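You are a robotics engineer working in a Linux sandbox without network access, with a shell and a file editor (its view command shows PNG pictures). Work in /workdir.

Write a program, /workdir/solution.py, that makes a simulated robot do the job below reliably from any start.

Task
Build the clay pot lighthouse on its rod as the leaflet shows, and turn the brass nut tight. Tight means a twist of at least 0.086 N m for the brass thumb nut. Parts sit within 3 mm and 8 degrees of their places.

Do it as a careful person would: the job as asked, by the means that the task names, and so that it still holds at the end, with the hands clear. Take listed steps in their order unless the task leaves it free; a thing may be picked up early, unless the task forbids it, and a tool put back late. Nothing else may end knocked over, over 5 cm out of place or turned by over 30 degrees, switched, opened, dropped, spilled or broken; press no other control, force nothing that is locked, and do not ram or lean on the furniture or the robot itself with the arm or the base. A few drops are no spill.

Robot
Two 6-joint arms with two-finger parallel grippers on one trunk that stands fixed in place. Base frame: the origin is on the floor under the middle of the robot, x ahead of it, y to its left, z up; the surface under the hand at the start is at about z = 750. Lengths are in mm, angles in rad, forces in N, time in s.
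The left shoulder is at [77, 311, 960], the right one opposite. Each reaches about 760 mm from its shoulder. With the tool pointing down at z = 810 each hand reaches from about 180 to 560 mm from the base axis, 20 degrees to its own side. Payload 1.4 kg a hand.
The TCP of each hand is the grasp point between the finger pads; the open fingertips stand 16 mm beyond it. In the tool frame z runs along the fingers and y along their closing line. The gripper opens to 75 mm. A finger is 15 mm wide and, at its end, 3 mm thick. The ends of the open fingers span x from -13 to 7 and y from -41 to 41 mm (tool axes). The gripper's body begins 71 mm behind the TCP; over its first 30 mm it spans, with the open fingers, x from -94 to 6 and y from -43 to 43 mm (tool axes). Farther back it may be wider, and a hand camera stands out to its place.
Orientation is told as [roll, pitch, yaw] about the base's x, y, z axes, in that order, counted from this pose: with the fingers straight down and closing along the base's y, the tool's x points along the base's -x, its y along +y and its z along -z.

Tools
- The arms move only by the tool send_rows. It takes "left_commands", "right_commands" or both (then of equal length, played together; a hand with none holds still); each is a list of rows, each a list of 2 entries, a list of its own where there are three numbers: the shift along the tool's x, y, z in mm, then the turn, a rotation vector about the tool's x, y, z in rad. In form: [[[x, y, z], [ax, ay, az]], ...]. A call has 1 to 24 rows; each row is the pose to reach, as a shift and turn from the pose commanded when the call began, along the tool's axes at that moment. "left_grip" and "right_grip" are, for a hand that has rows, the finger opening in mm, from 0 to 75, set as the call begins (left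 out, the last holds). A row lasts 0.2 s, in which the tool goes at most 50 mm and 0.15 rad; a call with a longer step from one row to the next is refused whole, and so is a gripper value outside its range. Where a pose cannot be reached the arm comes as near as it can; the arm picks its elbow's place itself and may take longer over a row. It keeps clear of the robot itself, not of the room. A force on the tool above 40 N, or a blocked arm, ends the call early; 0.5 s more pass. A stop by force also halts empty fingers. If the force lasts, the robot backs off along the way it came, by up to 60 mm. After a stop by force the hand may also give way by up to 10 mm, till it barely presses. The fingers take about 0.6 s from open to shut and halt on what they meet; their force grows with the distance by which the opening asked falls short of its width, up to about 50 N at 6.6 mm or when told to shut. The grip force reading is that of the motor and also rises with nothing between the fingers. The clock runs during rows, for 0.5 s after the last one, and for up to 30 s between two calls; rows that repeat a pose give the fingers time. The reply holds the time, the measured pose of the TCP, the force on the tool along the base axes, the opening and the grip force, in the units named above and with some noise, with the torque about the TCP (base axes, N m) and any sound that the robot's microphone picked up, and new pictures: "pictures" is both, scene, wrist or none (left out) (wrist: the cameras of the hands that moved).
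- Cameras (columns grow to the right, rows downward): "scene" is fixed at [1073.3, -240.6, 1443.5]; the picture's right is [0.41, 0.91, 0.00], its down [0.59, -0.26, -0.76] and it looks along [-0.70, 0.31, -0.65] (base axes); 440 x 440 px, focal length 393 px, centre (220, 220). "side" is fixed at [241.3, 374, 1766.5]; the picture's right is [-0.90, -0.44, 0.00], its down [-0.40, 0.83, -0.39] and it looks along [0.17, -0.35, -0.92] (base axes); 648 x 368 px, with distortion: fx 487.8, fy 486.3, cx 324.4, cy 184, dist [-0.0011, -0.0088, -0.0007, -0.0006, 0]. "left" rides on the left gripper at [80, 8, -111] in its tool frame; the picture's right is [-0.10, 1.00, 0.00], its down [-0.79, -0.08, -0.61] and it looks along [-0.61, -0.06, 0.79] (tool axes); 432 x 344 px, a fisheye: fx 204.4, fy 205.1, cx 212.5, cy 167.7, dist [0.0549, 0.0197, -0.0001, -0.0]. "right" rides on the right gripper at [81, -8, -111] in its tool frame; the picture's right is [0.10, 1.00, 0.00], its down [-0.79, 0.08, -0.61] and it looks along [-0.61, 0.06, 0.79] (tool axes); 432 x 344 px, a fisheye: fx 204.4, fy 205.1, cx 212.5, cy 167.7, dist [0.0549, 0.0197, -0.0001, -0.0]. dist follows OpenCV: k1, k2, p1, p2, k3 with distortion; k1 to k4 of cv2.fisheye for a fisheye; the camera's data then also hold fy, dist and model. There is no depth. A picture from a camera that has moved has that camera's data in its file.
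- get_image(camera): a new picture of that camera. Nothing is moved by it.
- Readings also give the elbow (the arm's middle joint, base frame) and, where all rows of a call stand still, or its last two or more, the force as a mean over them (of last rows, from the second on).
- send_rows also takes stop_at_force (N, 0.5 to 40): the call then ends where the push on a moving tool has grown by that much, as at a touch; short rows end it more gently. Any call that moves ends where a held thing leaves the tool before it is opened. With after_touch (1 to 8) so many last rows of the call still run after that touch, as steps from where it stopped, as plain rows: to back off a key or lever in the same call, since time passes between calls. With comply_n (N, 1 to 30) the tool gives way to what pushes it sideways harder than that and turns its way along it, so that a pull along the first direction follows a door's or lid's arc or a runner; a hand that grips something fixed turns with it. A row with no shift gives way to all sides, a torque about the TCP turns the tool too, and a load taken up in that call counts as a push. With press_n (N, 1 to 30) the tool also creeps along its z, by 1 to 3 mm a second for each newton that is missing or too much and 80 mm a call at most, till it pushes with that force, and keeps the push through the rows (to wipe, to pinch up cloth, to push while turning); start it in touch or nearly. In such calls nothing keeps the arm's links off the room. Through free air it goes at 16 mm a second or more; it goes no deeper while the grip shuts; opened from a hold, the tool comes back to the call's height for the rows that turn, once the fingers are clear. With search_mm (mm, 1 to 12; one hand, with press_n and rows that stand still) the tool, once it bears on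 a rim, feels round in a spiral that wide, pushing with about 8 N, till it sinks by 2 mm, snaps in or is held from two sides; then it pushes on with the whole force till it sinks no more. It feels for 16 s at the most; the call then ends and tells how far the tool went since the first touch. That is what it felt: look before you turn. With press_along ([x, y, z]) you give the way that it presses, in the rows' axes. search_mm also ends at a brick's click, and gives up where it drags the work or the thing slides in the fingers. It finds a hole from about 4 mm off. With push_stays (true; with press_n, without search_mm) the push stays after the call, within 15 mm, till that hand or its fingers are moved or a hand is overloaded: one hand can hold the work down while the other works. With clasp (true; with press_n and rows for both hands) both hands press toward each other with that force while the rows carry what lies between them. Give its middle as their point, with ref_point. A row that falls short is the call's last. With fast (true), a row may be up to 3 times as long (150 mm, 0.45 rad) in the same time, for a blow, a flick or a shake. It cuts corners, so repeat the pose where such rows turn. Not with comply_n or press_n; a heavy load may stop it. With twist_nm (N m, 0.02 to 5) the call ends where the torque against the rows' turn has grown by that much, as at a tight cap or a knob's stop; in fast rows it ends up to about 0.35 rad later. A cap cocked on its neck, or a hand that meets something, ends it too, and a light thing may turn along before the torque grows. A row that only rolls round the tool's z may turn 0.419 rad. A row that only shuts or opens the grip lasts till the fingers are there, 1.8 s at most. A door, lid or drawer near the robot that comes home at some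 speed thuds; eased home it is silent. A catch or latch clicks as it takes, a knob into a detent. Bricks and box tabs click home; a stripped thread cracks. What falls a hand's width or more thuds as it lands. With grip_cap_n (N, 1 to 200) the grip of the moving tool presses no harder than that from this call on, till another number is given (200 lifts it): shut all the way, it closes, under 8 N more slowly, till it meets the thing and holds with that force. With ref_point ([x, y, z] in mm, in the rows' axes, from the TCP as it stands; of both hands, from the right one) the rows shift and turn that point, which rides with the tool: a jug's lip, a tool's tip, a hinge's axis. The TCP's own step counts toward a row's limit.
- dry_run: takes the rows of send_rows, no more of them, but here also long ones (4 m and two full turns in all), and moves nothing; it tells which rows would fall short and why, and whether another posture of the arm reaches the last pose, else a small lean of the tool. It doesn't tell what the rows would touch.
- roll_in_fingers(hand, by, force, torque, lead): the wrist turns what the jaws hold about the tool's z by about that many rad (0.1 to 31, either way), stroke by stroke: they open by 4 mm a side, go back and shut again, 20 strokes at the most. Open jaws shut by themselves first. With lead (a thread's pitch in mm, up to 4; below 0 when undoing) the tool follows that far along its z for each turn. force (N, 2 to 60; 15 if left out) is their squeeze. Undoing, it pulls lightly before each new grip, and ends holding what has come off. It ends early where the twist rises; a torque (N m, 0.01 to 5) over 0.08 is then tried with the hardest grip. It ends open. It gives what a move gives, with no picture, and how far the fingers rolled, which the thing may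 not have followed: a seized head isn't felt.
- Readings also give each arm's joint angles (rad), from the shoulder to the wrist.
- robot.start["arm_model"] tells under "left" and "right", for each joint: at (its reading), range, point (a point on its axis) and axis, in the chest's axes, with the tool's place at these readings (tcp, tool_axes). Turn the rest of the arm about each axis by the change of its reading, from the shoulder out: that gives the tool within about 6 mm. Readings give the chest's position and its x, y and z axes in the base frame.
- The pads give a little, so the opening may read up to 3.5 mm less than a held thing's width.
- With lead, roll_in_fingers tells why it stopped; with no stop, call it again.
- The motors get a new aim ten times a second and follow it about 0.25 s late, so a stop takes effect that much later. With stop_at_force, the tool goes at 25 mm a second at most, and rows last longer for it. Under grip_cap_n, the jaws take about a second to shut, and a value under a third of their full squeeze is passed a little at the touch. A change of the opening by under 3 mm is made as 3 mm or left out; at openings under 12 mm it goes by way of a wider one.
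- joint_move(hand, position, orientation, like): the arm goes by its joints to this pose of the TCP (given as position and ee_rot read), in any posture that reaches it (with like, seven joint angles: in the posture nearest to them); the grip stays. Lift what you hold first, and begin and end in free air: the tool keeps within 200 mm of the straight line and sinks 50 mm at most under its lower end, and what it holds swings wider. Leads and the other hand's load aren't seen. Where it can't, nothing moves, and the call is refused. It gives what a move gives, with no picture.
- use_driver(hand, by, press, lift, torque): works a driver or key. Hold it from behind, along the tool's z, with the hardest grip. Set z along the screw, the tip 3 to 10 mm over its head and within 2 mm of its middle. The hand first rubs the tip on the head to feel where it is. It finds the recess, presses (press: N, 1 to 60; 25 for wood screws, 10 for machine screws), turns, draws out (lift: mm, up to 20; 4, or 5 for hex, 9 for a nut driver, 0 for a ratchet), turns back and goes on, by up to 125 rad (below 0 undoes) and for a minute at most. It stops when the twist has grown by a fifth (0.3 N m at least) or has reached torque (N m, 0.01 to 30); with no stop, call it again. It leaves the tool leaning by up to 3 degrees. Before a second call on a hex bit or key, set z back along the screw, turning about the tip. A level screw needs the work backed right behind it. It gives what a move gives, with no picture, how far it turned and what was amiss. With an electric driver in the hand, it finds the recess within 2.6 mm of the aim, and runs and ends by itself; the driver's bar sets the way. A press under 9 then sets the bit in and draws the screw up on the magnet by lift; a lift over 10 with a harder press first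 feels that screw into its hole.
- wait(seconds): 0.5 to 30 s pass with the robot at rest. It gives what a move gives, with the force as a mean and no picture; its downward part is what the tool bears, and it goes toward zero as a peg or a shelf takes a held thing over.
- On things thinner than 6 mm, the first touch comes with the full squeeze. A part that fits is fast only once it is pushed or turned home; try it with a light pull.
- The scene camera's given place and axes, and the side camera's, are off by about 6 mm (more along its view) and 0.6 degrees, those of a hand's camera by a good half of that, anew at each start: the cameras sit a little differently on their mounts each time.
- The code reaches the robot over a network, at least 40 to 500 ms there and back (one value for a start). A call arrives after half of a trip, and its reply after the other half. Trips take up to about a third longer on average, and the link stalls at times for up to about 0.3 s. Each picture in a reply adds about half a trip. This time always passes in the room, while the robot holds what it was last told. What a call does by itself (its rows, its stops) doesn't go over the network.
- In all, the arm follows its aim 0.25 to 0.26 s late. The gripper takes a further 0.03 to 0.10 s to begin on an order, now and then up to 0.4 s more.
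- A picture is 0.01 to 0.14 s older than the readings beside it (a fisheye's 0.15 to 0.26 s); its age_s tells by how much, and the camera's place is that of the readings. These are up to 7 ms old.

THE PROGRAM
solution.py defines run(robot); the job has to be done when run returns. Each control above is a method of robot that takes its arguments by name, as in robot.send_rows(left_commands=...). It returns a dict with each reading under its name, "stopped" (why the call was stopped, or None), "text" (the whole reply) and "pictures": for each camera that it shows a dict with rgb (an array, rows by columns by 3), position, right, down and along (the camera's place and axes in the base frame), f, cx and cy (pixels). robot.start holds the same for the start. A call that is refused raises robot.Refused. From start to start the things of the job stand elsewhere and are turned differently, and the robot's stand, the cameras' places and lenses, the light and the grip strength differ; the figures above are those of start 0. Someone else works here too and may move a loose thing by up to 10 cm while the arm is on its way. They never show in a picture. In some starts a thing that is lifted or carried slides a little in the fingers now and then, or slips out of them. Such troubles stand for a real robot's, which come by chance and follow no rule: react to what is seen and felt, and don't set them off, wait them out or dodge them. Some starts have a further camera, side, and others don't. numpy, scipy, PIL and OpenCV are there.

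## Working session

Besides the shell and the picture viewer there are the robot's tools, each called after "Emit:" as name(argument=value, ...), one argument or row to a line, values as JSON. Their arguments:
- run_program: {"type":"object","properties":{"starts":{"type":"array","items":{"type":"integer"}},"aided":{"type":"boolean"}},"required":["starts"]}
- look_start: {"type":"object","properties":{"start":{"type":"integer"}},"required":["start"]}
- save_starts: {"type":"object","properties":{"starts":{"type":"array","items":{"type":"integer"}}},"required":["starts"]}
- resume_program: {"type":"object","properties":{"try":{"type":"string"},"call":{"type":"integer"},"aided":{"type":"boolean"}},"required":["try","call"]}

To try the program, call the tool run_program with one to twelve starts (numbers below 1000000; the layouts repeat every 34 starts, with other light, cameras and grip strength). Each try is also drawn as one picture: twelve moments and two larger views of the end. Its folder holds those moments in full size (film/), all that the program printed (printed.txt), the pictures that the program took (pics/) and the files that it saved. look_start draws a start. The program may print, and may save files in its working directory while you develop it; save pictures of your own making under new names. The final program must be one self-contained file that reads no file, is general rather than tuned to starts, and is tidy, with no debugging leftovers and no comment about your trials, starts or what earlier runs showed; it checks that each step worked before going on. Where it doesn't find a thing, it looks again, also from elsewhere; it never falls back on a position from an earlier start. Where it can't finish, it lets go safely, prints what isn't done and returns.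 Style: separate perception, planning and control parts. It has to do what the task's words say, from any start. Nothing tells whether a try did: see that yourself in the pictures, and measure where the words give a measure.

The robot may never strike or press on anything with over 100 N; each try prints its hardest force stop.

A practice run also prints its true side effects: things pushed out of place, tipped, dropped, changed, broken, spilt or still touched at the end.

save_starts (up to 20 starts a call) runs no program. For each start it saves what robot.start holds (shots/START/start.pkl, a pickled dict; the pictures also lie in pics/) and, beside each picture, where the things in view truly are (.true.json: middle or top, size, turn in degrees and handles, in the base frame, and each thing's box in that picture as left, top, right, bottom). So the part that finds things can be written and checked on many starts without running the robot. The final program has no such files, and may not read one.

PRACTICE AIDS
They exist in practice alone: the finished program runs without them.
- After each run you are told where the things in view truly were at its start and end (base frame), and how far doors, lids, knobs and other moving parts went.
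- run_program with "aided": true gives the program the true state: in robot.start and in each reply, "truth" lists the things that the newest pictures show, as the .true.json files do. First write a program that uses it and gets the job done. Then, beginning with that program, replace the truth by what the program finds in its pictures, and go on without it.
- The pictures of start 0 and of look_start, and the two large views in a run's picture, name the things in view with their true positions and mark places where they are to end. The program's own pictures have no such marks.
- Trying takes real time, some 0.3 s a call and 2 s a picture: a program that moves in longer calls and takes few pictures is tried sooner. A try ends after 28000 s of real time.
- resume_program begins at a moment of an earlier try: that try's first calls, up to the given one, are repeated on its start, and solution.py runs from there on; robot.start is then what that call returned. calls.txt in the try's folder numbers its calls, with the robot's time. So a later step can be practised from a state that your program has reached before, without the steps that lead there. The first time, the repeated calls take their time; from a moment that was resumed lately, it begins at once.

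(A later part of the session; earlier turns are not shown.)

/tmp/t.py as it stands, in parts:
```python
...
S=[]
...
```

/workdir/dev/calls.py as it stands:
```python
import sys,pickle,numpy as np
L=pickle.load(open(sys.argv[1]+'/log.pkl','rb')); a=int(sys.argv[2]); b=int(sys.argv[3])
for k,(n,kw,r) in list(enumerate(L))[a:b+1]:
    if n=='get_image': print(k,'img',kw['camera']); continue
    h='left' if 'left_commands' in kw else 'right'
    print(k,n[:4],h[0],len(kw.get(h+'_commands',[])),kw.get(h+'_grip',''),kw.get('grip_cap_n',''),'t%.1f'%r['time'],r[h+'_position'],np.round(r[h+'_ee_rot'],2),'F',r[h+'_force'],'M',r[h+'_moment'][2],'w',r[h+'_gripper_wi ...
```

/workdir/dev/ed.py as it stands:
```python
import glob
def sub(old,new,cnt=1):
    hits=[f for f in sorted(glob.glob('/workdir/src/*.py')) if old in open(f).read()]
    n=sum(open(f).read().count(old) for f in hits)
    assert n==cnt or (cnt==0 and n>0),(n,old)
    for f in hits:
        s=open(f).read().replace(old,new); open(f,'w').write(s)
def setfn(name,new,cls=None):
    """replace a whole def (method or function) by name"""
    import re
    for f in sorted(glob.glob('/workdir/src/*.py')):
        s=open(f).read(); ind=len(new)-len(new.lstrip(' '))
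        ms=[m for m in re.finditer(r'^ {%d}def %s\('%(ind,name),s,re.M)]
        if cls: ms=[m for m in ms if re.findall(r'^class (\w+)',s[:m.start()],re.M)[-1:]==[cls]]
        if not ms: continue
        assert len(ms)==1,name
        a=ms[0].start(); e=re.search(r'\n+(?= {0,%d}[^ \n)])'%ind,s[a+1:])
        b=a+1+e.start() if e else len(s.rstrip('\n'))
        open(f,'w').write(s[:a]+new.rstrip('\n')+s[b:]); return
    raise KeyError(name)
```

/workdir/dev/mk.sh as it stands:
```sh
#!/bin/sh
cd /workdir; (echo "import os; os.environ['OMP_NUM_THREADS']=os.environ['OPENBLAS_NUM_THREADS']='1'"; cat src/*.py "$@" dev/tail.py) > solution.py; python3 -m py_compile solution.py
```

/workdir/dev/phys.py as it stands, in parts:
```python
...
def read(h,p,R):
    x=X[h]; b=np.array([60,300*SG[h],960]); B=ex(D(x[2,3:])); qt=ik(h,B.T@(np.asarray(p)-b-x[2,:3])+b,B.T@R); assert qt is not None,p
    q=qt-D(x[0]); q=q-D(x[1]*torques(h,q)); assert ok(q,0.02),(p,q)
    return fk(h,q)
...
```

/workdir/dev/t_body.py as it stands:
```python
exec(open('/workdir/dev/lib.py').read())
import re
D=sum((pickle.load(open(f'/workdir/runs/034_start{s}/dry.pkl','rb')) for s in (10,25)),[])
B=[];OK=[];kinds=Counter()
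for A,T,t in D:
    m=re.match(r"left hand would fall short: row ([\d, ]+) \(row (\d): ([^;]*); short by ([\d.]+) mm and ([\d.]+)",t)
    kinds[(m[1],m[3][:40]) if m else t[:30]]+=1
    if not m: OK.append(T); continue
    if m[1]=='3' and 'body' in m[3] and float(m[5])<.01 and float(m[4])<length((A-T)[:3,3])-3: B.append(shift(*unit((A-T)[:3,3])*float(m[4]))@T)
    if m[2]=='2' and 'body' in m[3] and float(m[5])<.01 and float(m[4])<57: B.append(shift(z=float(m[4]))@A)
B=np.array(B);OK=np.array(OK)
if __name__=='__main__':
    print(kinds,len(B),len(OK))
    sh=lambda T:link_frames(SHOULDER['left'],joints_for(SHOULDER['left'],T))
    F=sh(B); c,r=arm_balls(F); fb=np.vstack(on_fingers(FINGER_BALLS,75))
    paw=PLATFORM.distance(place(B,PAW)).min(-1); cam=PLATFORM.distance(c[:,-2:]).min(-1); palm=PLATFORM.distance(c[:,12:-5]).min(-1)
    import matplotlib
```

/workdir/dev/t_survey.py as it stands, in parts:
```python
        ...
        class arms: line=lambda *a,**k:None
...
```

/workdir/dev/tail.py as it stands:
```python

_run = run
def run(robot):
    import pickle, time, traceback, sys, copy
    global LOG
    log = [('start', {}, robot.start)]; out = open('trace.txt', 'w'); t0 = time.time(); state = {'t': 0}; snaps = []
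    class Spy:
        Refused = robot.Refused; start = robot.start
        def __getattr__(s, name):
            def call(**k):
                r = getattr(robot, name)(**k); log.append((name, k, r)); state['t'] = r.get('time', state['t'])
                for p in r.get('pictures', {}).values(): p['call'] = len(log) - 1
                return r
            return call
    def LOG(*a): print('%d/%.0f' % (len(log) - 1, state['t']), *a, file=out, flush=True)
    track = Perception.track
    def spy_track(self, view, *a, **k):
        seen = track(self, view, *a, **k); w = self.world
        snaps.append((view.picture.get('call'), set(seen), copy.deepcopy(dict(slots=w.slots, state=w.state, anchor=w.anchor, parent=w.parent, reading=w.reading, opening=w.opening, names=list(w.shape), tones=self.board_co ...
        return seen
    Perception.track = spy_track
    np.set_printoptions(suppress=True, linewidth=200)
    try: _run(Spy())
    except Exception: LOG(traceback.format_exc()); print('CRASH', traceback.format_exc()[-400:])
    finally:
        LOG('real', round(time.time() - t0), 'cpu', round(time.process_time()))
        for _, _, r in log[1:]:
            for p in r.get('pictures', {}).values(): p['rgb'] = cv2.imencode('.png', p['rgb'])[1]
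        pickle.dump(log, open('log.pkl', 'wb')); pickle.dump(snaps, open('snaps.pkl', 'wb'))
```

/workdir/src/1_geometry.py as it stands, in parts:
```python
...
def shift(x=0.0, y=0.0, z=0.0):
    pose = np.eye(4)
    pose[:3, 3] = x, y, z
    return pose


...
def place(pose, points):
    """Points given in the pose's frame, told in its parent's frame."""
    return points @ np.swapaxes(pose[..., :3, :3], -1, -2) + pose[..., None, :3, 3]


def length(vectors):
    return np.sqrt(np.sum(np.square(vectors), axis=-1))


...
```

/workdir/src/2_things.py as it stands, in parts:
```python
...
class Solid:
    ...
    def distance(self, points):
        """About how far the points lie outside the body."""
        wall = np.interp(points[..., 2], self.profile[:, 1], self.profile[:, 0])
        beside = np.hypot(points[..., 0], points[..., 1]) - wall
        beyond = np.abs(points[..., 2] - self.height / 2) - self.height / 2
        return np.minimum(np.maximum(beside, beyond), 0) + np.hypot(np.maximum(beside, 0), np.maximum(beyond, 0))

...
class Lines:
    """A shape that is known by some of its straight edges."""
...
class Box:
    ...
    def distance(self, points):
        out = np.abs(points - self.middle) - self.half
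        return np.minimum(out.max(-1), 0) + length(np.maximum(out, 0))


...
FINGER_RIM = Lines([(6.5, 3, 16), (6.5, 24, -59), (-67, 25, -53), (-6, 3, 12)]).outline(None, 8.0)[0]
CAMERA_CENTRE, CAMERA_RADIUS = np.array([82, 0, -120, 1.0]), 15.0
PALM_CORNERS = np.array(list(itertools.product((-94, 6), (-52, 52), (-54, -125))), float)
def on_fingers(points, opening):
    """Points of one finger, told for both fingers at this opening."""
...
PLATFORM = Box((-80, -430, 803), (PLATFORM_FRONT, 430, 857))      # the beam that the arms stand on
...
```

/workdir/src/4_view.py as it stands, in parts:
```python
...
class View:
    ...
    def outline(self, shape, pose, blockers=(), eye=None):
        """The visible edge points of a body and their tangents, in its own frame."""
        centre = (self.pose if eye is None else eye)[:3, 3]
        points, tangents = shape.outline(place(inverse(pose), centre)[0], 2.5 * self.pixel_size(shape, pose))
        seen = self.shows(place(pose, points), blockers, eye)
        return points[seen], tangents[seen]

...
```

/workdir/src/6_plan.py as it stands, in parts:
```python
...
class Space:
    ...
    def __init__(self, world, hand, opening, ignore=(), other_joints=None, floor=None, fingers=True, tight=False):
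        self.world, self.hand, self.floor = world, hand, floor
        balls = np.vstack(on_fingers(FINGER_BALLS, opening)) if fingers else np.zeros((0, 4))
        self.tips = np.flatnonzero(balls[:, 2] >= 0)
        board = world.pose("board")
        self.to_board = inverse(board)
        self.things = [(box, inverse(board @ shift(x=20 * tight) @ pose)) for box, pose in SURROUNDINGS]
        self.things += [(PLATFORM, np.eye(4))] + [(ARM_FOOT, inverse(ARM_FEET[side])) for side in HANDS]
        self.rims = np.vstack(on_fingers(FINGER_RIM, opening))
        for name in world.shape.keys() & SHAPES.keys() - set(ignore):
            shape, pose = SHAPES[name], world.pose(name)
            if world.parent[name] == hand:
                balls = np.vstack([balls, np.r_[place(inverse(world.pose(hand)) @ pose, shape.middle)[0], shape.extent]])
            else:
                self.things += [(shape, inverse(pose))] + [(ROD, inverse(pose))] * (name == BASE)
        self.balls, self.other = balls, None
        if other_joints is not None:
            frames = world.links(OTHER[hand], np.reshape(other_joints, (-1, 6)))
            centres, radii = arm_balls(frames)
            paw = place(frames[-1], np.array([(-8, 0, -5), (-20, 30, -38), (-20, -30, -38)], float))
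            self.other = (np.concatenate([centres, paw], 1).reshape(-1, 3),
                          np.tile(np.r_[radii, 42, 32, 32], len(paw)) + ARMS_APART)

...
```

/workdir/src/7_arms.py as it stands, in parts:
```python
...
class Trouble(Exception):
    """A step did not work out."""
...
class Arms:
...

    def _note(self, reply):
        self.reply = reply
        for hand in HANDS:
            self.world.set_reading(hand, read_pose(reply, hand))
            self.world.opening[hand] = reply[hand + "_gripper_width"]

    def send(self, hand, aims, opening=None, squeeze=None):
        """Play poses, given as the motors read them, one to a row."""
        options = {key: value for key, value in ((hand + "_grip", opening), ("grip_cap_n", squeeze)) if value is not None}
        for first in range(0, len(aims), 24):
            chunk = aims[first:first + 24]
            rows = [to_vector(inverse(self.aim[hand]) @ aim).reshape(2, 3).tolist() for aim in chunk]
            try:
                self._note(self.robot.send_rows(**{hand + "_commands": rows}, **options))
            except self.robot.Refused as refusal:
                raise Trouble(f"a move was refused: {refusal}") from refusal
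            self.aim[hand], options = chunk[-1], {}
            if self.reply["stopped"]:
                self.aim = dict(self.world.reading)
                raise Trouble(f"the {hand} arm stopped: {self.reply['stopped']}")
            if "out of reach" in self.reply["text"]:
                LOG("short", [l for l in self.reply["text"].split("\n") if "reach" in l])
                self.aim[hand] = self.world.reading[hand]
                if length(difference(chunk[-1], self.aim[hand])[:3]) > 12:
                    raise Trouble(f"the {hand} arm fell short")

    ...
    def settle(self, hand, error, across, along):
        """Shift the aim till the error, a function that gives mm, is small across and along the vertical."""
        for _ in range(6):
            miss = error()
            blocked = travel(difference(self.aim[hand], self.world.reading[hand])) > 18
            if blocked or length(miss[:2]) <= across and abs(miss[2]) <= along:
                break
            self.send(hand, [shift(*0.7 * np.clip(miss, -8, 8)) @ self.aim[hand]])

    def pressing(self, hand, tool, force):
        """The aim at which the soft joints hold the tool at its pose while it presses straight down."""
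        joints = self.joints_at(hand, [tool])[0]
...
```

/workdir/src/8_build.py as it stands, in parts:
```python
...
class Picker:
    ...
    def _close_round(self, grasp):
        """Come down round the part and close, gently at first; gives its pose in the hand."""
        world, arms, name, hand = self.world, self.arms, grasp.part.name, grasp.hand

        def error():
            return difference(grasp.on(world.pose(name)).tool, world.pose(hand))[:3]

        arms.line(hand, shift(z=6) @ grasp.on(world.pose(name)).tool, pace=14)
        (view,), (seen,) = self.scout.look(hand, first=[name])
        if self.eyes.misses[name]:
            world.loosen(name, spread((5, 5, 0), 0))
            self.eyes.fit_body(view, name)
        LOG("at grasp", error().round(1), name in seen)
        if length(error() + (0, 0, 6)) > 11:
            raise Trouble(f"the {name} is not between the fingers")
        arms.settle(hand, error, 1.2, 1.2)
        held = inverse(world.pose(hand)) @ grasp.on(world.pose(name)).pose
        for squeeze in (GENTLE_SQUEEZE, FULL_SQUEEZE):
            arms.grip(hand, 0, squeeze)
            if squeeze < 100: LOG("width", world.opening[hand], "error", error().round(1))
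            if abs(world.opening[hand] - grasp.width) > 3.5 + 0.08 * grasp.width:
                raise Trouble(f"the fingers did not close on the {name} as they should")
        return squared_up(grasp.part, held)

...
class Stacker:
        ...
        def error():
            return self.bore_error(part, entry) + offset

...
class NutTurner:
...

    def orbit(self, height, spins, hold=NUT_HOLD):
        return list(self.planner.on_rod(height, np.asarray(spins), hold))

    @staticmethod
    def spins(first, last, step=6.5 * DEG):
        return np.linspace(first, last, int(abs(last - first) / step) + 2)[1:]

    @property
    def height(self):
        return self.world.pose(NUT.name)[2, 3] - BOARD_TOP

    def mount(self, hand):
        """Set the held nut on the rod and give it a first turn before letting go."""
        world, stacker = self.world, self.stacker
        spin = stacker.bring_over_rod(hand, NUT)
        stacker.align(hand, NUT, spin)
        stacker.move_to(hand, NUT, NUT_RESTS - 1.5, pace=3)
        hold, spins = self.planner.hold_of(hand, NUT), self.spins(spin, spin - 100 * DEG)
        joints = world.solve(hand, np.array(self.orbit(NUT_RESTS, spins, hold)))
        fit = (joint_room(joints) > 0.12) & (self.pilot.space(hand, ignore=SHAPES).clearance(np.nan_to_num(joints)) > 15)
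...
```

```bash
cd /workdir; cat > /tmp/e.py <<'EOF'
exec(open('/workdir/dev/ed.py').read())
sub('''CAMERA_CENTRE, CAMERA''','''PALM_RIM = Lines([(-90, -62, -100), (-90, -62, -46), (-90, 62, -46), (-90, 62, -100)]).outline(None, 8.0)[0]
CAMERA_CENTRE, CAMERA''')
sub('self.rims = np.vstack(on_fingers(FINGER_RIM, opening))','self.rims = np.vstack([*on_fingers(FINGER_RIM, opening), PALM_RIM])')
sub('''            self.send(hand, [shift(*0.7 * np.clip(miss, -8, 8)) @ self.aim[hand]])
''','''            self.send(hand, [shift(*0.7 * np.clip(miss, -8, 8)) @ self.aim[hand]])
            if self.fell_short:
                break
''')
sub('''            if "out of reach" in self.reply["text"]:
''','''            if self.fell_short:
''')
sub('''    def _note(self, reply):''','''    @property
    def fell_short(self):
        return "out of reach" in self.reply["text"]

    def _note(self, reply):''')
sub('''        arms.settle(hand, error, 1.2, 1.2)
''','''        arms.settle(hand, error, 1.2, 1.2)
        if arms.fell_short and length(error()) > 4:
            raise Trouble(f"the {hand} hand does not get round the {name}")
''')
EOF
python3 /tmp/e.py; cat > /tmp/t2.py <<'EOF'
exec(open('/tmp/t.py').read().split("print('rim cam")[0])
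print([PLATFORM.distance(place(s[3],PALM_RIM)).min().round(1) for s in S[:6]]); print(np.sort(PLATFORM.distance(place(B,PALM_RIM)).min(-1))[[0,5,20,50,100]].round(1))
EOF
python3 /tmp/t2.py; awk -F/ '$1>=421 && $1<=470' runs/035_start114/trace.txt | grep -v align | cut -c1-200; python3 dev/calls.py runs/035_start114 428 434 | cut -c1-150;  cat dev/t_plan.py
```

```text
[np.float64(2.5), np.float64(6.2), np.float64(5.7), np.float64(6.6), np.float64(29.4), np.float64(35.9)]
[-0.7  3.3  5.4 15.9 26.5]
421/433 seat [-0.   0.   0.7] [-0.4 -0.1] [[True, True], [True, True]] base [354.1  14.1]
421/433 grasp short spacer left lean 48 cost 4.5 open 46 relay False at [200. -13. 784.] z [-0.6 -0.5 -0.7]
424/439 confirm short spacer merit 0.88 near 0.87 axis [ 0. -0.  1.] was [0.01 0.   1.  ] off [-1.1 -0.5 -0.5]
426/441 at grasp [ 0.5 -1.4 -4.6] True
428/445 width 18.2 error [ 1.  -0.3  0. ]
431/451 TROUBLE there is no clear way for the left arm
435/458 set down short spacer [[   0.     0.     1. ]
438/462 grasp short spacer left lean 44 cost 0.0 open 46 relay False at [ 368. -160.  784.] z [ 0.4 -0.6 -0.7]
441/464 confirm short spacer merit 1.14 near 1.20 axis [-0. -0.  1.] was [-0.  0.  1.] off [ 0.6 -1.  -0.3]
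443/466 at grasp [-0.2 -0.1 -5. ] True
447/472 width 18.2 error [1.  0.2 1.6]
450/476 TROUBLE the left arm stopped: stopped in row 5 (left hand): the held thing left the tool; the commanded pose is now the measured one
457/480 offers [('short spa', [np.float64(0.01), np.float64(1.01)])]
457/480 found {'short spacer': [[-0.7, 0.7, 0.0], [391.3, -150.7, 768.7]]}
457/480 grasp short spacer right lean 52 cost 5.2 open 46 relay False at [ 386. -146.  775.] z [-0.4  0.4 -0.8]
460/487 confirm short spacer merit 1.11 near 1.18 axis [-0.71  0.71  0.02] was [-0.7   0.71  0.01] off [-0.1  0.1 -0.1]
462/489 at grasp [-0.8  1.6 -5.2] True
469/497 width 18.5 error [-0.7 -0.8 -1.5]
428 send l 1 0 15 t445.2 [203.5, -16.2, 782.4] [-0.02 -0.84 -2.49] F [0.3, -0.2, 0.9] M 0.01 w 18.2 12.7  
429 send l 1 0 200 t446.5 [203.5, -16.1, 782.4] [-0.02 -0.84 -2.49] F [-0.8, 0.3, 1.5] M -0.02 w 17.8 51.2  
430 send l 4   t448.0 [204.2, -16.6, 827.1] [-0.03 -0.84 -2.48] F [-1.1, 0.3, -0.6] M 0.01 w 17.8 51.2  
431 send r 10   t451.4 [364.1, -383.4, 1062.6] [-0.01 -0.55  0.15] F [0.3, 0.5, -0.4] M -0.01 w 74.9 0.0  
432 send l 1 0  t453.1 [205.0, -16.7, 827.0] [-0.02 -0.84 -2.49] F [-0.3, -0.1, -0.2] M -0.01 w 17.8 50.8  
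433 send l 1   t453.9 [204.4, -17.1, 829.5] [-0.03 -0.84 -2.49] F [-0.7, -0.9, -0.5] M 0.01 w 17.8 50.7  
434 send l 18   t458.3 [372.5, -161.4, 828.1] [ 0.03 -0.84 -0.93] F [-0.9, 0.6, 1.0] M 0.03 w 17.8 50.8  
exec(open('/workdir/dev/lib.py').read())
def true_world(s):
    st,T=load(s); per=Perception(st); w=per.world
    t=T.get('green project board')
    if t: w.put('board',shift(*t['centre'][:2],759)@turn(Z,(t['yaw']+90)*DEG),np.zeros(6),shape=BOARD)
    else:
        V=[per.view(c,p) for c,p in st['pictures'].items() if c not in HANDS]; per.find_board(V); [per.fit_board(v) for v in V]
    w.put(BASE,truth_pose(T['lighthouse base'],0),RESTING_SPREAD,shape=STAND)
    for p in PARTS:
        t=T[p.name]; c=np.array(t['centre']); lean=t['tilt']*DEG
        out=per.ground(c)[2]
        if t['tilt']==90 and abs(t['size'][0]-t['size'][1])>=0 and s in (2,19,30): out=np.array([-out[1],out[0],0])
        pose=pose_along(out*np.sin(lean)+[0,0,np.cos(lean)],c)@shift(*-p.shape.middle)
        if not lean: pose=truth_pose(t,0)
        w.put(p.name,pose,RESTING_SPREAD,shape=p.shape)
    return per
if __name__=='__main__':
  for s in map(int,sys.argv[1:]):
    per=true_world(s); w=per.world; pl=Planner(w); t0=time.time(); line=''
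    for p in PARTS:
        for k in range(3):
            g=pl.fetch(p)
            if g is None: line+=' NONE(%s)'%p.name[:9]; break
            line+=' %s%d:%.0f'%(g.hand[0],np.degrees(np.arccos(-g.hold[2,2])).round(),g.cost)
            if g.set_down is None: break
            line+='>'; w.put(p.name,g.set_down,RESTING_SPREAD)
        if g is not None and g.set_down is None:
            sp,sh,_=pl.mount_spin(g.hand,p,g.hold); B=pl.mount_poses(p,sp,g.hold,sh); O=pl.observe_from(OTHER[g.hand],B)
            if not len(O): line+='!obs'
            elif abs(unit(O[0][:2,2])@unit(B[0,:2,1]))<.75: line+='~'
        w.put(p.name,w.pose(BASE)@shift(z=p.seat),RESTING_SPREAD,BASE)
    hold=shift(-3.5,0,14)@attitude(0,42*DEG)
    print(s,line,'nut',[round(-np.degrees(np.diff(pl._nut_sweep(h))[0])) for h in HANDS],'%.0fs'%(time.time()-t0),flush=True)
```

```bash
cd /workdir; for s in shots/*; do ls $s/pics | grep -c "side.png"; done | sort | uniq -c; for d in runs/03*; do ls $d/pics 2>/dev/null | grep -c "000_side.png"; done | sort | uniq -c; cat >> dev/tail.py <<'EOF'
EOF
python3 - <<'EOF'
s=open('/workdir/dev/tail.py').read()
s=s.replace("    log = [('start'","    if NO_SIDE(robot.start): robot.start['pictures'].pop('side', None); print('side camera left out')\n    log = [('start'")
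s=s.replace("_run = run\n","_run = run\nNO_SIDE = lambda start: int(abs(start['left_position'][0]) * 10) % 2 == 0\n")
open('/workdir/dev/tail.py','w').write(s)
EOF
sh dev/mk.sh; python3 dev/t_plan.py 15 16 17 20 22 24 2>&1 | cut -c1-200
```

```text
     40 1
      1 0
     26 1
15  l60:0 r60:0 l56:1 r44:0 l48:0 l36:0 l40:0 r64:12 r44:1 nut [120, 90] 6s
16  l60:0 l60:0 r60:0 r52:1 l48:0 l36:0 l40:0 l36:0 l4:15> l40:2 nut [105, 0] 7s
17  l60:1 l60:0 l56:1 r44:6> l44:0 l48:0 l36:0 l40:0 l36:0 r80:12 nut [128, 0] 7s
20  r60:1 r60:0 r60:0 r44:1 r48:0 r36:0 r40:0 r36:0 r36:0 nut [0, 120] 6s
22  l60:1 r60:0 r60:0 l44:0 l48:0 l36:0 l40:0 l36:0 l80:11 nut [130, 0] 4s
24  l60:0 l56:1 r60:1 r44:0 r68:14 l44:2 r40:0 r36:0 r36:0 nut [128, 105] 6s
```

Emit:
run_program(
  starts=[118,119,122,124,125,126,130,131],
)

```text
start 118: the program ran to its end; ended at 862 s after 495 calls; force stops 0; side effects: none; picture: runs/036_start118/film.png
truly, at the start (base frame, mm): lighthouse base middle [542.0, 98.0, 866.0], turned 0.0 degrees; large pot middle [469.0, 218.0, 789.0], turned -77.0 degrees; long spacer middle [504.0, 490.0, 779.0], turned 12.0 degrees; medium pot middle [419.0, -184.0, 784.0], turned 62.0 degrees; short spacer middle [564.0, -197.0, 775.0], turned -96.0 degrees; small pot middle [375.0, 392.0, 779.0], turned 61.0 degrees; railed gallery middle [324.0, 64.0, 767.0], turned 128.0 degrees; lantern middle [357.0, 297.0, 772.0], turned 139.0 degrees; lantern roof middle [439.0, 75.0, 768.0], turned -102.0 degrees; brass thumb nut middle [276.0, 228.0, 759.0], turned 112.0 degrees; green project board middle [467.0, 141.0, 754.0], turned -90.0 degrees; statice sprig middle [591.0, 599.0, 793.0], turned 180.0 degrees; small cotton boll middle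 [587.0, 609.0, 788.0], turned 180.0 degrees; seed head middle [607.0, 596.0, 794.0], turned 180.0 degrees; bunny tail middle [604.0, 623.0, 799.0], turned 180.0 degrees; cotton boll middle [598.0, 637.0, 791.0], turned 180.0 degrees
truly, at the end (base frame, mm): lighthouse base middle [540.0, 95.0, 866.0], turned -57.0 degrees; large pot middle [541.0, 95.0, 805.0], turned -119.0 degrees; long spacer middle [541.0, 95.0, 855.0], turned -113.0 degrees; medium pot middle [540.0, 95.0, 855.0], turned 41.0 degrees; short spacer middle [541.0, 95.0, 895.0], turned -110.0 degrees; small pot middle [541.0, 96.0, 895.0], turned -74.0 degrees; railed gallery middle [541.0, 95.0, 922.0], turned 54.0 degrees; lantern middle [541.0, 95.0, 932.0], turned 5.0 degrees; lantern roof middle [541.0, 95.0, 954.0], turned 161.0 degrees; brass thumb nut middle [541.0, 95.0, 972.0], turned 132.0 degrees; green project board middle [467.0, 141.0, 754.0], turned -90.0 degrees; statice sprig middle [591.0, 599.0, 793.0], turned 180.0 degrees; seed head middle [607.0, 596.0, 794.0], turned 180.0 degrees; small cotton boll middle [587.0, 609.0, 788.0], turned 180.0 degrees; straw flower middle [621.0, 604.0, 799.0], turned 180.0 degrees; bunny tail middle [604.0, 623.0, 799.0], turned 180.0 degrees
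side camera left out
The lighthouse is built and its nut is tight.

start 119: the program ran to its end; ended at 1027 s after 564 calls; force stops 0; side effects: none; picture: runs/036_start119/film.png
truly, at the start (base frame, mm): lighthouse base middle [546.0, 216.0, 866.0], turned -7.0 degrees; large pot middle [366.0, 283.0, 789.0], turned -86.0 degrees; long spacer middle [378.0, 91.0, 779.0], turned 84.0 degrees; medium pot middle [486.0, -177.0, 784.0], turned 163.0 degrees; short spacer middle [634.0, -181.0, 775.0], turned 98.0 degrees; small pot middle [456.0, 432.0, 779.0], turned 84.0 degrees; railed gallery middle [603.0, 2.0, 767.0], turned 20.0 degrees; lantern middle [330.0, 47.0, 772.0], turned 156.0 degrees; lantern roof middle [438.0, -43.0, 768.0], turned -139.0 degrees; brass thumb nut middle [441.0, -269.0, 762.0], turned 7.0 degrees; green project board middle [450.0, 93.0, 754.0], turned -85.0 degrees
truly, at the end (base frame, mm): lighthouse base middle [550.0, 221.0, 866.0], turned -53.0 degrees; large pot middle [549.0, 222.0, 805.0], turned -155.0 degrees; long spacer middle [549.0, 222.0, 855.0], turned -16.0 degrees; medium pot middle [549.0, 222.0, 855.0], turned 131.0 degrees; short spacer middle [550.0, 222.0, 895.0], turned -13.0 degrees; small pot middle [550.0, 222.0, 894.0], turned -24.0 degrees; railed gallery middle [550.0, 222.0, 922.0], turned -51.0 degrees; lantern middle [549.0, 222.0, 932.0], turned 92.0 degrees; lantern roof middle [550.0, 222.0, 954.0], turned 156.0 degrees; brass thumb nut middle [550.0, 221.0, 972.0], turned 91.0 degrees; statice sprig middle [591.0, 549.0, 793.0], turned 180.0 degrees; small cotton boll middle [587.0, 559.0, 788.0], turned 180.0 degrees; seed head middle [606.0, 546.0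, 794.0], turned 180.0 degrees; straw flower middle [620.0, 554.0, 799.0], turned 180.0 degrees; bunny tail middle [604.0, 573.0, 799.0], turned 180.0 degrees; cotton boll middle [598.0, 587.0, 791.0], turned 180.0 degrees
side camera left out
The lighthouse is built and its nut is tight.

start 122: the program ran to its end; ended at 752 s after 491 calls; force stops 0; side effects: none; picture: runs/036_start122/film.png
truly, at the start (base frame, mm): lighthouse base middle [539.0, -160.0, 866.0], turned 7.0 degrees; large pot middle [365.0, 335.0, 789.0], turned 153.0 degrees; long spacer middle [314.0, 198.0, 779.0], turned 74.0 degrees; medium pot middle [536.0, -358.0, 784.0], turned -51.0 degrees; short spacer middle [229.0, 13.0, 766.0], turned 134.0 degrees; small pot middle [268.0, -76.0, 779.0], turned -36.0 degrees; railed gallery middle [344.0, -10.0, 767.0], turned 86.0 degrees; lantern middle [305.0, 55.0, 772.0], turned 1.0 degrees; lantern roof middle [337.0, -228.0, 768.0], turned -48.0 degrees; brass thumb nut middle [564.0, 17.0, 768.0], turned -158.0 degrees; green project board middle [415.0, -10.0, 754.0], turned -90.0 degrees; pot lighthouse leaflet middle [715.0, -50.0, 883.0], turned -90.0 degrees; statice sprig middle [541.0, 449.0, 793.0], turned 180.0 degrees
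truly, at the end (base frame, mm): lighthouse base middle [556.0, -158.0, 866.0], turned -157.0 degrees; large pot middle [556.0, -158.0, 805.0], turned -1.0 degrees; long spacer middle [557.0, -158.0, 855.0], turned -84.0 degrees; medium pot middle [557.0, -158.0, 855.0], turned 180.0 degrees; short spacer middle [557.0, -158.0, 895.0], turned -63.0 degrees; small pot middle [557.0, -158.0, 895.0], turned 132.0 degrees; railed gallery middle [557.0, -158.0, 923.0], turned -61.0 degrees; lantern middle [557.0, -158.0, 933.0], turned 179.0 degrees; lantern roof middle [557.0, -158.0, 955.0], turned 153.0 degrees; brass thumb nut middle [556.0, -158.0, 972.0], turned -59.0 degrees; statice sprig middle [541.0, 449.0, 793.0], turned 180.0 degrees; bunny tail middle [554.0, 473.0, 799.0], turned 180.0 degrees; straw flower middle [570.0, 454.0, 799.0], turned 180.0 degrees; grey marker cap middle [593.0, 514.0, 845.0], turned -116.0 degrees; cotton boll middle [548.0, 487.0, 791.0], turned 180.0 degrees; mint marker cap middle [607.0, 498.0, 842.0], turned -126.0 degrees
side camera left out
The lighthouse is built and its nut is tight.

start 124: the program ran to its end; ended at 796 s after 596 calls; force stops 0; side effects: none; picture: runs/036_start124/film.png
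truly, at the start (base frame, mm): lighthouse base middle [452.0, 180.0, 866.0], turned 60.0 degrees; large pot middle [346.0, 397.0, 789.0], turned -113.0 degrees; long spacer middle [331.0, 201.0, 779.0], turned -116.0 degrees; medium pot middle [598.0, -210.0, 784.0], turned 30.0 degrees; short spacer middle [522.0, -139.0, 775.0], turned 83.0 degrees; small pot middle [597.0, 185.0, 779.0], turned -100.0 degrees; railed gallery middle [371.0, -13.0, 767.0], turned -131.0 degrees; lantern middle [522.0, 446.0, 772.0], turned -176.0 degrees; lantern roof middle [302.0, 136.0, 768.0], turned -145.0 degrees; brass thumb nut middle [644.0, 85.0, 762.0], turned -56.0 degrees; green project board middle [462.0, 102.0, 754.0], turned -87.0 degrees
truly, at the end (base frame, mm): lighthouse base middle [454.0, 189.0, 866.0], turned -60.0 degrees; large pot middle [454.0, 189.0, 805.0], turned -15.0 degrees; medium pot middle [454.0, 189.0, 855.0], turned -60.0 degrees; small pot middle [454.0, 190.0, 894.0], turned 62.0 degrees; railed gallery middle [454.0, 190.0, 922.0], turned 62.0 degrees; lantern middle [454.0, 190.0, 932.0], turned -118.0 degrees; lantern roof middle [453.0, 190.0, 954.0], turned 40.0 degrees; brass thumb nut middle [454.0, 189.0, 972.0], turned -42.0 degrees; statice sprig middle [591.0, 549.0, 793.0], turned 180.0 degrees; straw flower middle [620.0, 554.0, 799.0], turned 180.0 degrees; bunny tail middle [604.0, 573.0, 799.0], turned 180.0 degrees; cotton boll middle [598.0, 587.0, 791.0], turned 180.0 degrees; dried flower pot middle [613.0, 562.0, 770.0], turned 180.0 degrees; grey marker cap middle [643.0, 614.0, 845.0], turned -116.0 degrees; mint marker cap middle [657.0, 598.0, 842.0], turned -126.0 degrees; green project board middle [462.0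, 102.0, 754.0], turned -87.0 degrees
The lighthouse is built and its nut is tight.

start 125: the program ran to its end; ended at 466 s after 326 calls; force stops 0; side effects: none; picture: runs/036_start125/film.png
truly, at the start (base frame, mm): lighthouse base middle [439.0, 27.0, 866.0], turned 38.0 degrees; large pot middle [468.0, 244.0, 789.0], turned -47.0 degrees; long spacer middle [295.0, 134.0, 779.0], turned -32.0 degrees; medium pot middle [284.0, -45.0, 784.0], turned 3.0 degrees; short spacer middle [526.0, -256.0, 775.0], turned -139.0 degrees; small pot middle [331.0, 350.0, 777.0], turned -130.0 degrees; railed gallery middle [249.0, -168.0, 767.0], turned 42.0 degrees; lantern middle [217.0, 68.0, 763.0], turned 90.0 degrees; lantern roof middle [425.0, -304.0, 768.0], turned 165.0 degrees; brass thumb nut middle [570.0, -169.0, 768.0], turned -174.0 degrees; green project board middle [415.0, -10.0, 754.0], turned -90.0 degrees; statice sprig middle [541.0, 449.0, 793.0], turned 180.0 degrees; small cotton boll middle [537.0, 459.0, 788.0], turned 180.0 degrees; bunny tail middle [554.0, 473.0, 799.0], turned 180.0 degrees; seed head middle [556.0, 446.0, 794.0], turned 180.0 degrees; cotton boll middle [548.0, 487.0, 791.0], turned 180.0 degrees
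truly, at the end (base frame, mm): lighthouse base middle [440.0, 27.0, 866.0], turned 41.0 degrees; large pot middle [441.0, 27.0, 805.0], turned -36.0 degrees; medium pot middle [440.0, 27.0, 855.0], turned 41.0 degrees; short spacer middle [440.0, 27.0, 896.0], turned -86.0 degrees; small pot middle [416.0, 370.0, 770.0], turned 169.0 degrees; railed gallery middle [249.0, -168.0, 767.0], turned 42.0 degrees; lantern middle [217.0, 68.0, 763.0], turned 90.0 degrees; lantern roof middle [425.0, -304.0, 768.0], turned 165.0 degrees; brass thumb nut middle [570.0, -169.0, 768.0], turned -174.0 degrees; statice sprig middle [541.0, 449.0, 793.0], turned 180.0 degrees; small cotton boll middle [537.0, 459.0, 788.0], turned 180.0 degrees; seed head middle [556.0, 446.0, 794.0], turned 180.0 degrees; bunny tail middle [554.0, 473.0, 799.0], turned 180.0 degrees; straw flower middle [570.0, 454.0, 799.0], turned 180.0 degrees; grey marker cap middle [593.0, 514.0, 845.0], turned -116.0 degrees; cotton boll middle [548.0, 487.0, 791.0], turned 180.0 degrees
Not done: the right hand does not get round the small pot. Not on the rod: small pot, railed gallery, lantern, lantern roof, brass thumb nut. The nut is not tight.

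start 126: the program ran to its end; ended at 788 s after 512 calls; force stops 0; side effects: none; picture: runs/036_start126/film.png
truly, at the start (base frame, mm): lighthouse base middle [474.0, 19.0, 866.0], turned 107.0 degrees; large pot middle [503.0, 293.0, 789.0], turned 0.0 degrees; long spacer middle [250.0, -23.0, 779.0], turned -49.0 degrees; medium pot middle [411.0, -302.0, 784.0], turned -124.0 degrees; short spacer middle [352.0, -75.0, 775.0], turned 104.0 degrees; small pot middle [185.0, 183.0, 777.0], turned 115.0 degrees; railed gallery middle [221.0, -226.0, 767.0], turned -140.0 degrees; lantern middle [324.0, 210.0, 772.0], turned 96.0 degrees; lantern roof middle [361.0, -130.0, 768.0], turned -113.0 degrees; brass thumb nut middle [339.0, -189.0, 768.0], turned 176.0 degrees; green project board middle [365.0, -10.0, 754.0], turned -90.0 degrees; pot lighthouse leaflet middle [665.0, -50.0, 883.0], turned -90.0 degrees
truly, at the end (base frame, mm): lighthouse base middle [482.0, 19.0, 866.0], turned -29.0 degrees; large pot middle [481.0, 19.0, 805.0], turned 127.0 degrees; long spacer middle [483.0, 18.0, 855.0], turned -163.0 degrees; medium pot middle [482.0, 18.0, 855.0], turned 122.0 degrees; short spacer middle [482.0, 18.0, 895.0], turned -12.0 degrees; small pot middle [483.0, 19.0, 895.0], turned -129.0 degrees; railed gallery middle [482.0, 19.0, 922.0], turned 140.0 degrees; lantern middle [483.0, 19.0, 932.0], turned -48.0 degrees; lantern roof middle [482.0, 18.0, 954.0], turned 95.0 degrees; brass thumb nut middle [482.0, 19.0, 972.0], turned -108.0 degrees; statice sprig middle [491.0, 449.0, 793.0], turned 180.0 degrees; seed head middle [506.0, 446.0, 794.0], turned 180.0 degrees; straw flower middle [520.0,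 454.0, 799.0], turned -180.0 degrees; small cotton boll middle [487.0, 459.0, 788.0], turned 180.0 degrees; bunny tail middle [504.0, 473.0, 799.0], turned -180.0 degrees; grey marker cap middle [543.0, 514.0, 845.0], turned -116.0 degrees
side camera left out
The lighthouse is built and its nut is tight.

start 130: the program ran to its end; ended at 714 s after 519 calls; force stops 0; side effects: none; picture: runs/036_start130/film.png
truly, at the start (base frame, mm): lighthouse base middle [418.0, -93.0, 866.0], turned 135.0 degrees; large pot middle [439.0, 369.0, 789.0], turned 99.0 degrees; long spacer middle [331.0, 242.0, 770.0], turned 128.0 degrees; medium pot middle [657.0, -40.0, 784.0], turned -13.0 degrees; short spacer middle [509.0, 167.0, 775.0], turned 33.0 degrees; small pot middle [509.0, 249.0, 779.0], turned -179.0 degrees; railed gallery middle [524.0, -233.0, 767.0], turned -35.0 degrees; lantern middle [724.0, 295.0, 763.0], turned -91.0 degrees; lantern roof middle [613.0, -168.0, 768.0], turned -106.0 degrees; brass thumb nut middle [328.0, 134.0, 759.0], turned 103.0 degrees; green project board middle [529.0, 77.0, 754.0], turned -89.0 degrees; statice sprig middle [641.0, 549.0, 793.0], turned 180.0 degrees; small cotton boll middle [637.0, 559.0, 788.0], turned 180.0 degrees; seed head middle [656.0, 546.0, 794.0], turned 180.0 degrees; bunny tail middle [654.0, 573.0, 799.0], turned 180.0 degrees; cotton boll middle [648.0, 587.0, 791.0], turned 180.0 degrees
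truly, at the end (base frame, mm): lighthouse base middle [417.0, -85.0, 866.0], turned 36.0 degrees; large pot middle [417.0, -84.0, 805.0], turned -120.0 degrees; medium pot middle [416.0, -85.0, 855.0], turned -176.0 degrees; small pot middle [416.0, -85.0, 894.0], turned -18.0 degrees; railed gallery middle [417.0, -85.0, 922.0], turned -82.0 degrees; lantern middle [417.0, -85.0, 932.0], turned -68.0 degrees; lantern roof middle [417.0, -85.0, 954.0], turned 100.0 degrees; brass thumb nut middle [417.0, -85.0, 972.0], turned 161.0 degrees; statice sprig middle [641.0, 549.0, 793.0], turned 180.0 degrees; small cotton boll middle [637.0, 559.0, 788.0], turned 180.0 degrees; seed head middle [656.0, 546.0, 794.0], turned 180.0 degrees; straw flower middle [670.0, 554.0, 799.0], turned 180.0 degrees; bunny tail middle [654.0, 573.0, 799.0], turned 180.0 degrees; cotton boll middle [648.0, 587.0, 791.0], turned 180.0 degrees
The lighthouse is built and its nut is tight.

start 131: the program ran to its end; ended at 768 s after 533 calls; force stops 0; side effects: none; picture: runs/036_start131/film.png
truly, at the start (base frame, mm): lighthouse base middle [327.0, 207.0, 866.0], turned -177.0 degrees; large pot middle [481.0, 347.0, 789.0], turned -105.0 degrees; long spacer middle [209.0, -9.0, 779.0], turned -113.0 degrees; medium pot middle [491.0, -248.0, 784.0], turned 89.0 degrees; short spacer middle [248.0, -54.0, 775.0], turned -83.0 degrees; small pot middle [394.0, 431.0, 779.0], turned -93.0 degrees; railed gallery middle [262.0, -138.0, 767.0], turned -100.0 degrees; lantern middle [280.0, 100.0, 772.0], turned -77.0 degrees; lantern roof middle [522.0, 176.0, 768.0], turned -97.0 degrees; brass thumb nut middle [284.0, 18.0, 768.0], turned -78.0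 degrees; green project board middle [365.0, 90.0, 754.0], turned -90.0 degrees; pot lighthouse leaflet middle [665.0, 50.0, 883.0], turned -90.0 degrees; statice sprig middle [491.0, 549.0, 793.0], turned 180.0 degrees; seed head middle [506.0, 546.0, 794.0], turned 180.0 degrees; small cotton boll middle [487.0, 559.0, 788.0], turned 180.0 degrees; straw flower middle [520.0, 554.0, 799.0], turned -180.0 degrees
truly, at the end (base frame, mm): lighthouse base middle [347.0, 213.0, 866.0], turned 46.0 degrees; large pot middle [348.0, 213.0, 805.0], turned 44.0 degrees; long spacer middle [348.0, 213.0, 855.0], turned 48.0 degrees; medium pot middle [347.0, 213.0, 855.0], turned -3.0 degrees; short spacer middle [347.0, 213.0, 895.0], turned 126.0 degrees; small pot middle [347.0, 213.0, 895.0], turned 14.0 degrees; railed gallery middle [347.0, 213.0, 922.0], turned 94.0 degrees; lantern middle [347.0, 214.0, 932.0], turned 99.0 degrees; lantern roof middle [347.0, 213.0, 954.0], turned -117.0 degrees; brass thumb nut middle [347.0, 213.0, 972.0], turned -27.0 degrees; statice sprig middle [491.0, 549.0, 793.0], turned 180.0 degrees; seed head middle [506.0, 546.0, 794.0], turned 180.0 degrees; straw flower middle [520.0, 554.0, 799.0], turned -180.0 degrees; bunny tail middle [504.0, 573.0, 799.0], turned -180.0 degrees; mint marker cap middle [556.0, 598.0, 842.0], turned -126.0 degrees; grey marker cap middle [543.0, 614.0, 845.0], turned -116.0 degrees
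side camera left out
The lighthouse is built and its nut is tight.
```

```bash
cd /workdir; sed -n '/grasp small pot/,$p' runs/036_start125/trace.txt | cut -c1-190 | grep -v " rod " | head -90
```

```text
182/212 grasp small pot left lean 48 cost 1.0 open 74 relay False at [332. 347. 776.] z [ 0.3  0.4 -0.9]
185/216 confirm small pot merit 0.67 near 0.32 axis [-0.01  0.4   0.92] was [0.   0.35 0.94] off [-0.1 -1.  -0.9]
189/216 offers [('small pot', [0.0, np.float64(0.0), np.float64(0.33), np.float64(0.08), np.float64(0.32), np.float64(0.06)])]
189/216 found {}
197/233 offers [('small pot', [np.float64(0.0), np.float64(0.57), np.float64(0.08), np.float64(0.1), np.float64(0.35), np.float64(-0.05)])]
197/233 found {}
223/283 offers [('small pot', [np.float64(0.06), np.float64(0.15), np.float64(0.32), np.float64(0.06), np.float64(0.07)])]
223/283 found {}
247/328 offers [('small pot', [np.float64(0.17), np.float64(0.11), np.float64(0.21), np.float64(0.41)])]
247/328 found {}
247/328 TROUBLE the small pot is not to be found
251/328 offers [('small pot', [np.float64(0.09), np.float64(0.33), np.float64(0.3)])]
251/328 found {}
276/381 offers [('small pot', [np.float64(0.07), np.float64(0.37), np.float64(0.09)])]
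276/381 found {}
300/429 offers [('small pot', [np.float64(0.46), np.float64(0.42), np.float64(0.09), np.float64(0.32)])]
300/429 found {'small pot': [[-0.9, -0.1, 0.5], [260.7, 208.7, 770.5]]}
300/429 grasp small pot right lean 80 cost 14.1 open 74 relay False at [254. 207. 783.] z [-0.3  0.1 -0.9]
304/440 confirm small pot merit 0.40 near 0.66 axis [-0.79 -0.    0.61] was [-0.89 -0.06  0.46] off [ 10.  -19.4   1.9]
304/440 grasp small pot right lean 68 cost 10.3 open 74 relay False at [262. 188. 784.] z [-0.3  0.1 -1. ]
307/442 confirm small pot merit 0.35 near 0.63 axis [-0.8 -0.   0.6] was [-0.79 -0.    0.62] off [  0.3 -21.5   0.5]
307/442 grasp small pot right lean 64 cost 10.8 open 74 relay False at [262. 167. 784.] z [-0.2  0.  -1. ]
310/444 confirm small pot merit 0.43 near 0.70 axis [-0.81 -0.01  0.58] was [-0.8 -0.   0.6] off [-1.5 -7.6  0.6]
312/447 at grasp [-9.2 -1.1 -4.8] False
313/448 short ["right hand out of reach, approached as far as the arm can: row 1 (row 1: the arm would meet the robot's body; short by 4.0 mm and 0.0 rad)"]
314/450 TROUBLE the right hand does not get round the small pot
314/450 grasp small pot right lean 80 cost 14.4 open 74 relay False at [251. 157. 780.] z [-0.4  0.3 -0.9]
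317/452 confirm small pot merit 0.56 near 0.58 axis [-0.72 -0.    0.69] was [-0.79 -0.01  0.61] off [-1.6 12.4 -3. ]
317/452 grasp small pot right lean 80 cost 11.6 open 74 relay False at [251. 167. 778.] z [-0.5  0.4 -0.8]
320/454 confirm small pot merit 0.59 near 0.69 axis [-0.65 -0.01  0.76] was [-0.65 -0.01  0.76] off [  2.2 -10.1   1.5]
320/454 grasp small pot right lean 72 cost 10.4 open 74 relay False at [255. 158. 782.] z [-0.5  0.4 -0.8]
323/457 confirm small pot merit 0.65 near 0.72 axis [-0.68 -0.    0.73] was [-0.65 -0.01  0.76] off [ -0.6 -12.8  -0.2]
326/466 real 633 cpu 57
```

```bash
cd /workdir; for d in runs/036_start1{18,19,22,24,26,30,31}; do echo "== $d misses $(grep ' past ' $d/trace.txt | grep -v seen | awk '$3<=3' | wc -l) $(tail -1 $d/trace.txt)"; grep "TROUBLE\|found\| short \[\|slid\|relay True" $d/trace.txt | cut -c1-150; done
```

```text
== runs/036_start118 misses 0 495/862 real 1570 cpu 39
== runs/036_start119 misses 0 564/1027 real 2050 cpu 48
136/232 grasp short spacer right lean 44 cost 6.0 open 46 relay True at [ 636. -188.  784.] z [ 0.7  0.1 -0.7]
379/600 TROUBLE the brass thumb nut is not to be seen on the rod
382/600 found {'brass thumb nut': [[-0.0, 0.0, 1.0], [656.6, 75.4, 750.0]]}
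== runs/036_start122 misses 0 491/752 real 1403 cpu 47
209/281 TROUBLE the fingers did not close on the railed gallery as they should
215/284 found {'railed gallery': [[0.0, -0.0, 1.0], [339.8, -83.7, 759.4]]}
== runs/036_start124 misses 3 596/796 real 1623 cpu 79
206/216 found {'short spacer': [[-0.0, 0.0, 1.0], [599.9, -150.8, 759.0]]}
291/318 TROUBLE the left arm stopped: stopped in row 6 (left hand): the held thing left the tool; the commanded pose is now the measured one
298/321 found {'railed gallery': [[-0.0, 0.0, 1.0], [426.2, 17.2, 759.1]]}
409/430 grasp brass thumb nut left lean 120 cost 27.3 open 50 relay True at [636.  83. 769.] z [ 0.7 -0.  -0.8]
== runs/036_start126 misses 0 512/788 real 1494 cpu 50
185/249 short ["right hand out of reach, approached as far as the arm can: row 5 (row 5: the arm would meet the robot's body; short by 5.0 mm and 0.0 
187/250 short ["right hand out of reach, approached as far as the arm can: row 1 (row 1: the arm would meet the robot's body; short by 6.0 mm and 0.0 
188/252 TROUBLE the right hand does not get round the small pot
== runs/036_start130 misses 0 519/714 real 1389 cpu 46
212/244 found {'railed gallery': [[0.0, -0.0, 1.0], [616.9, -231.8, 759.3]]}
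247/281 grasp lantern left lean 136 cost 29.3 open 52 relay True at [714. 298. 770.] z [ 0.7 -0.2 -0.7]
== runs/036_start131 misses 0 533/768 real 1578 cpu 46
```

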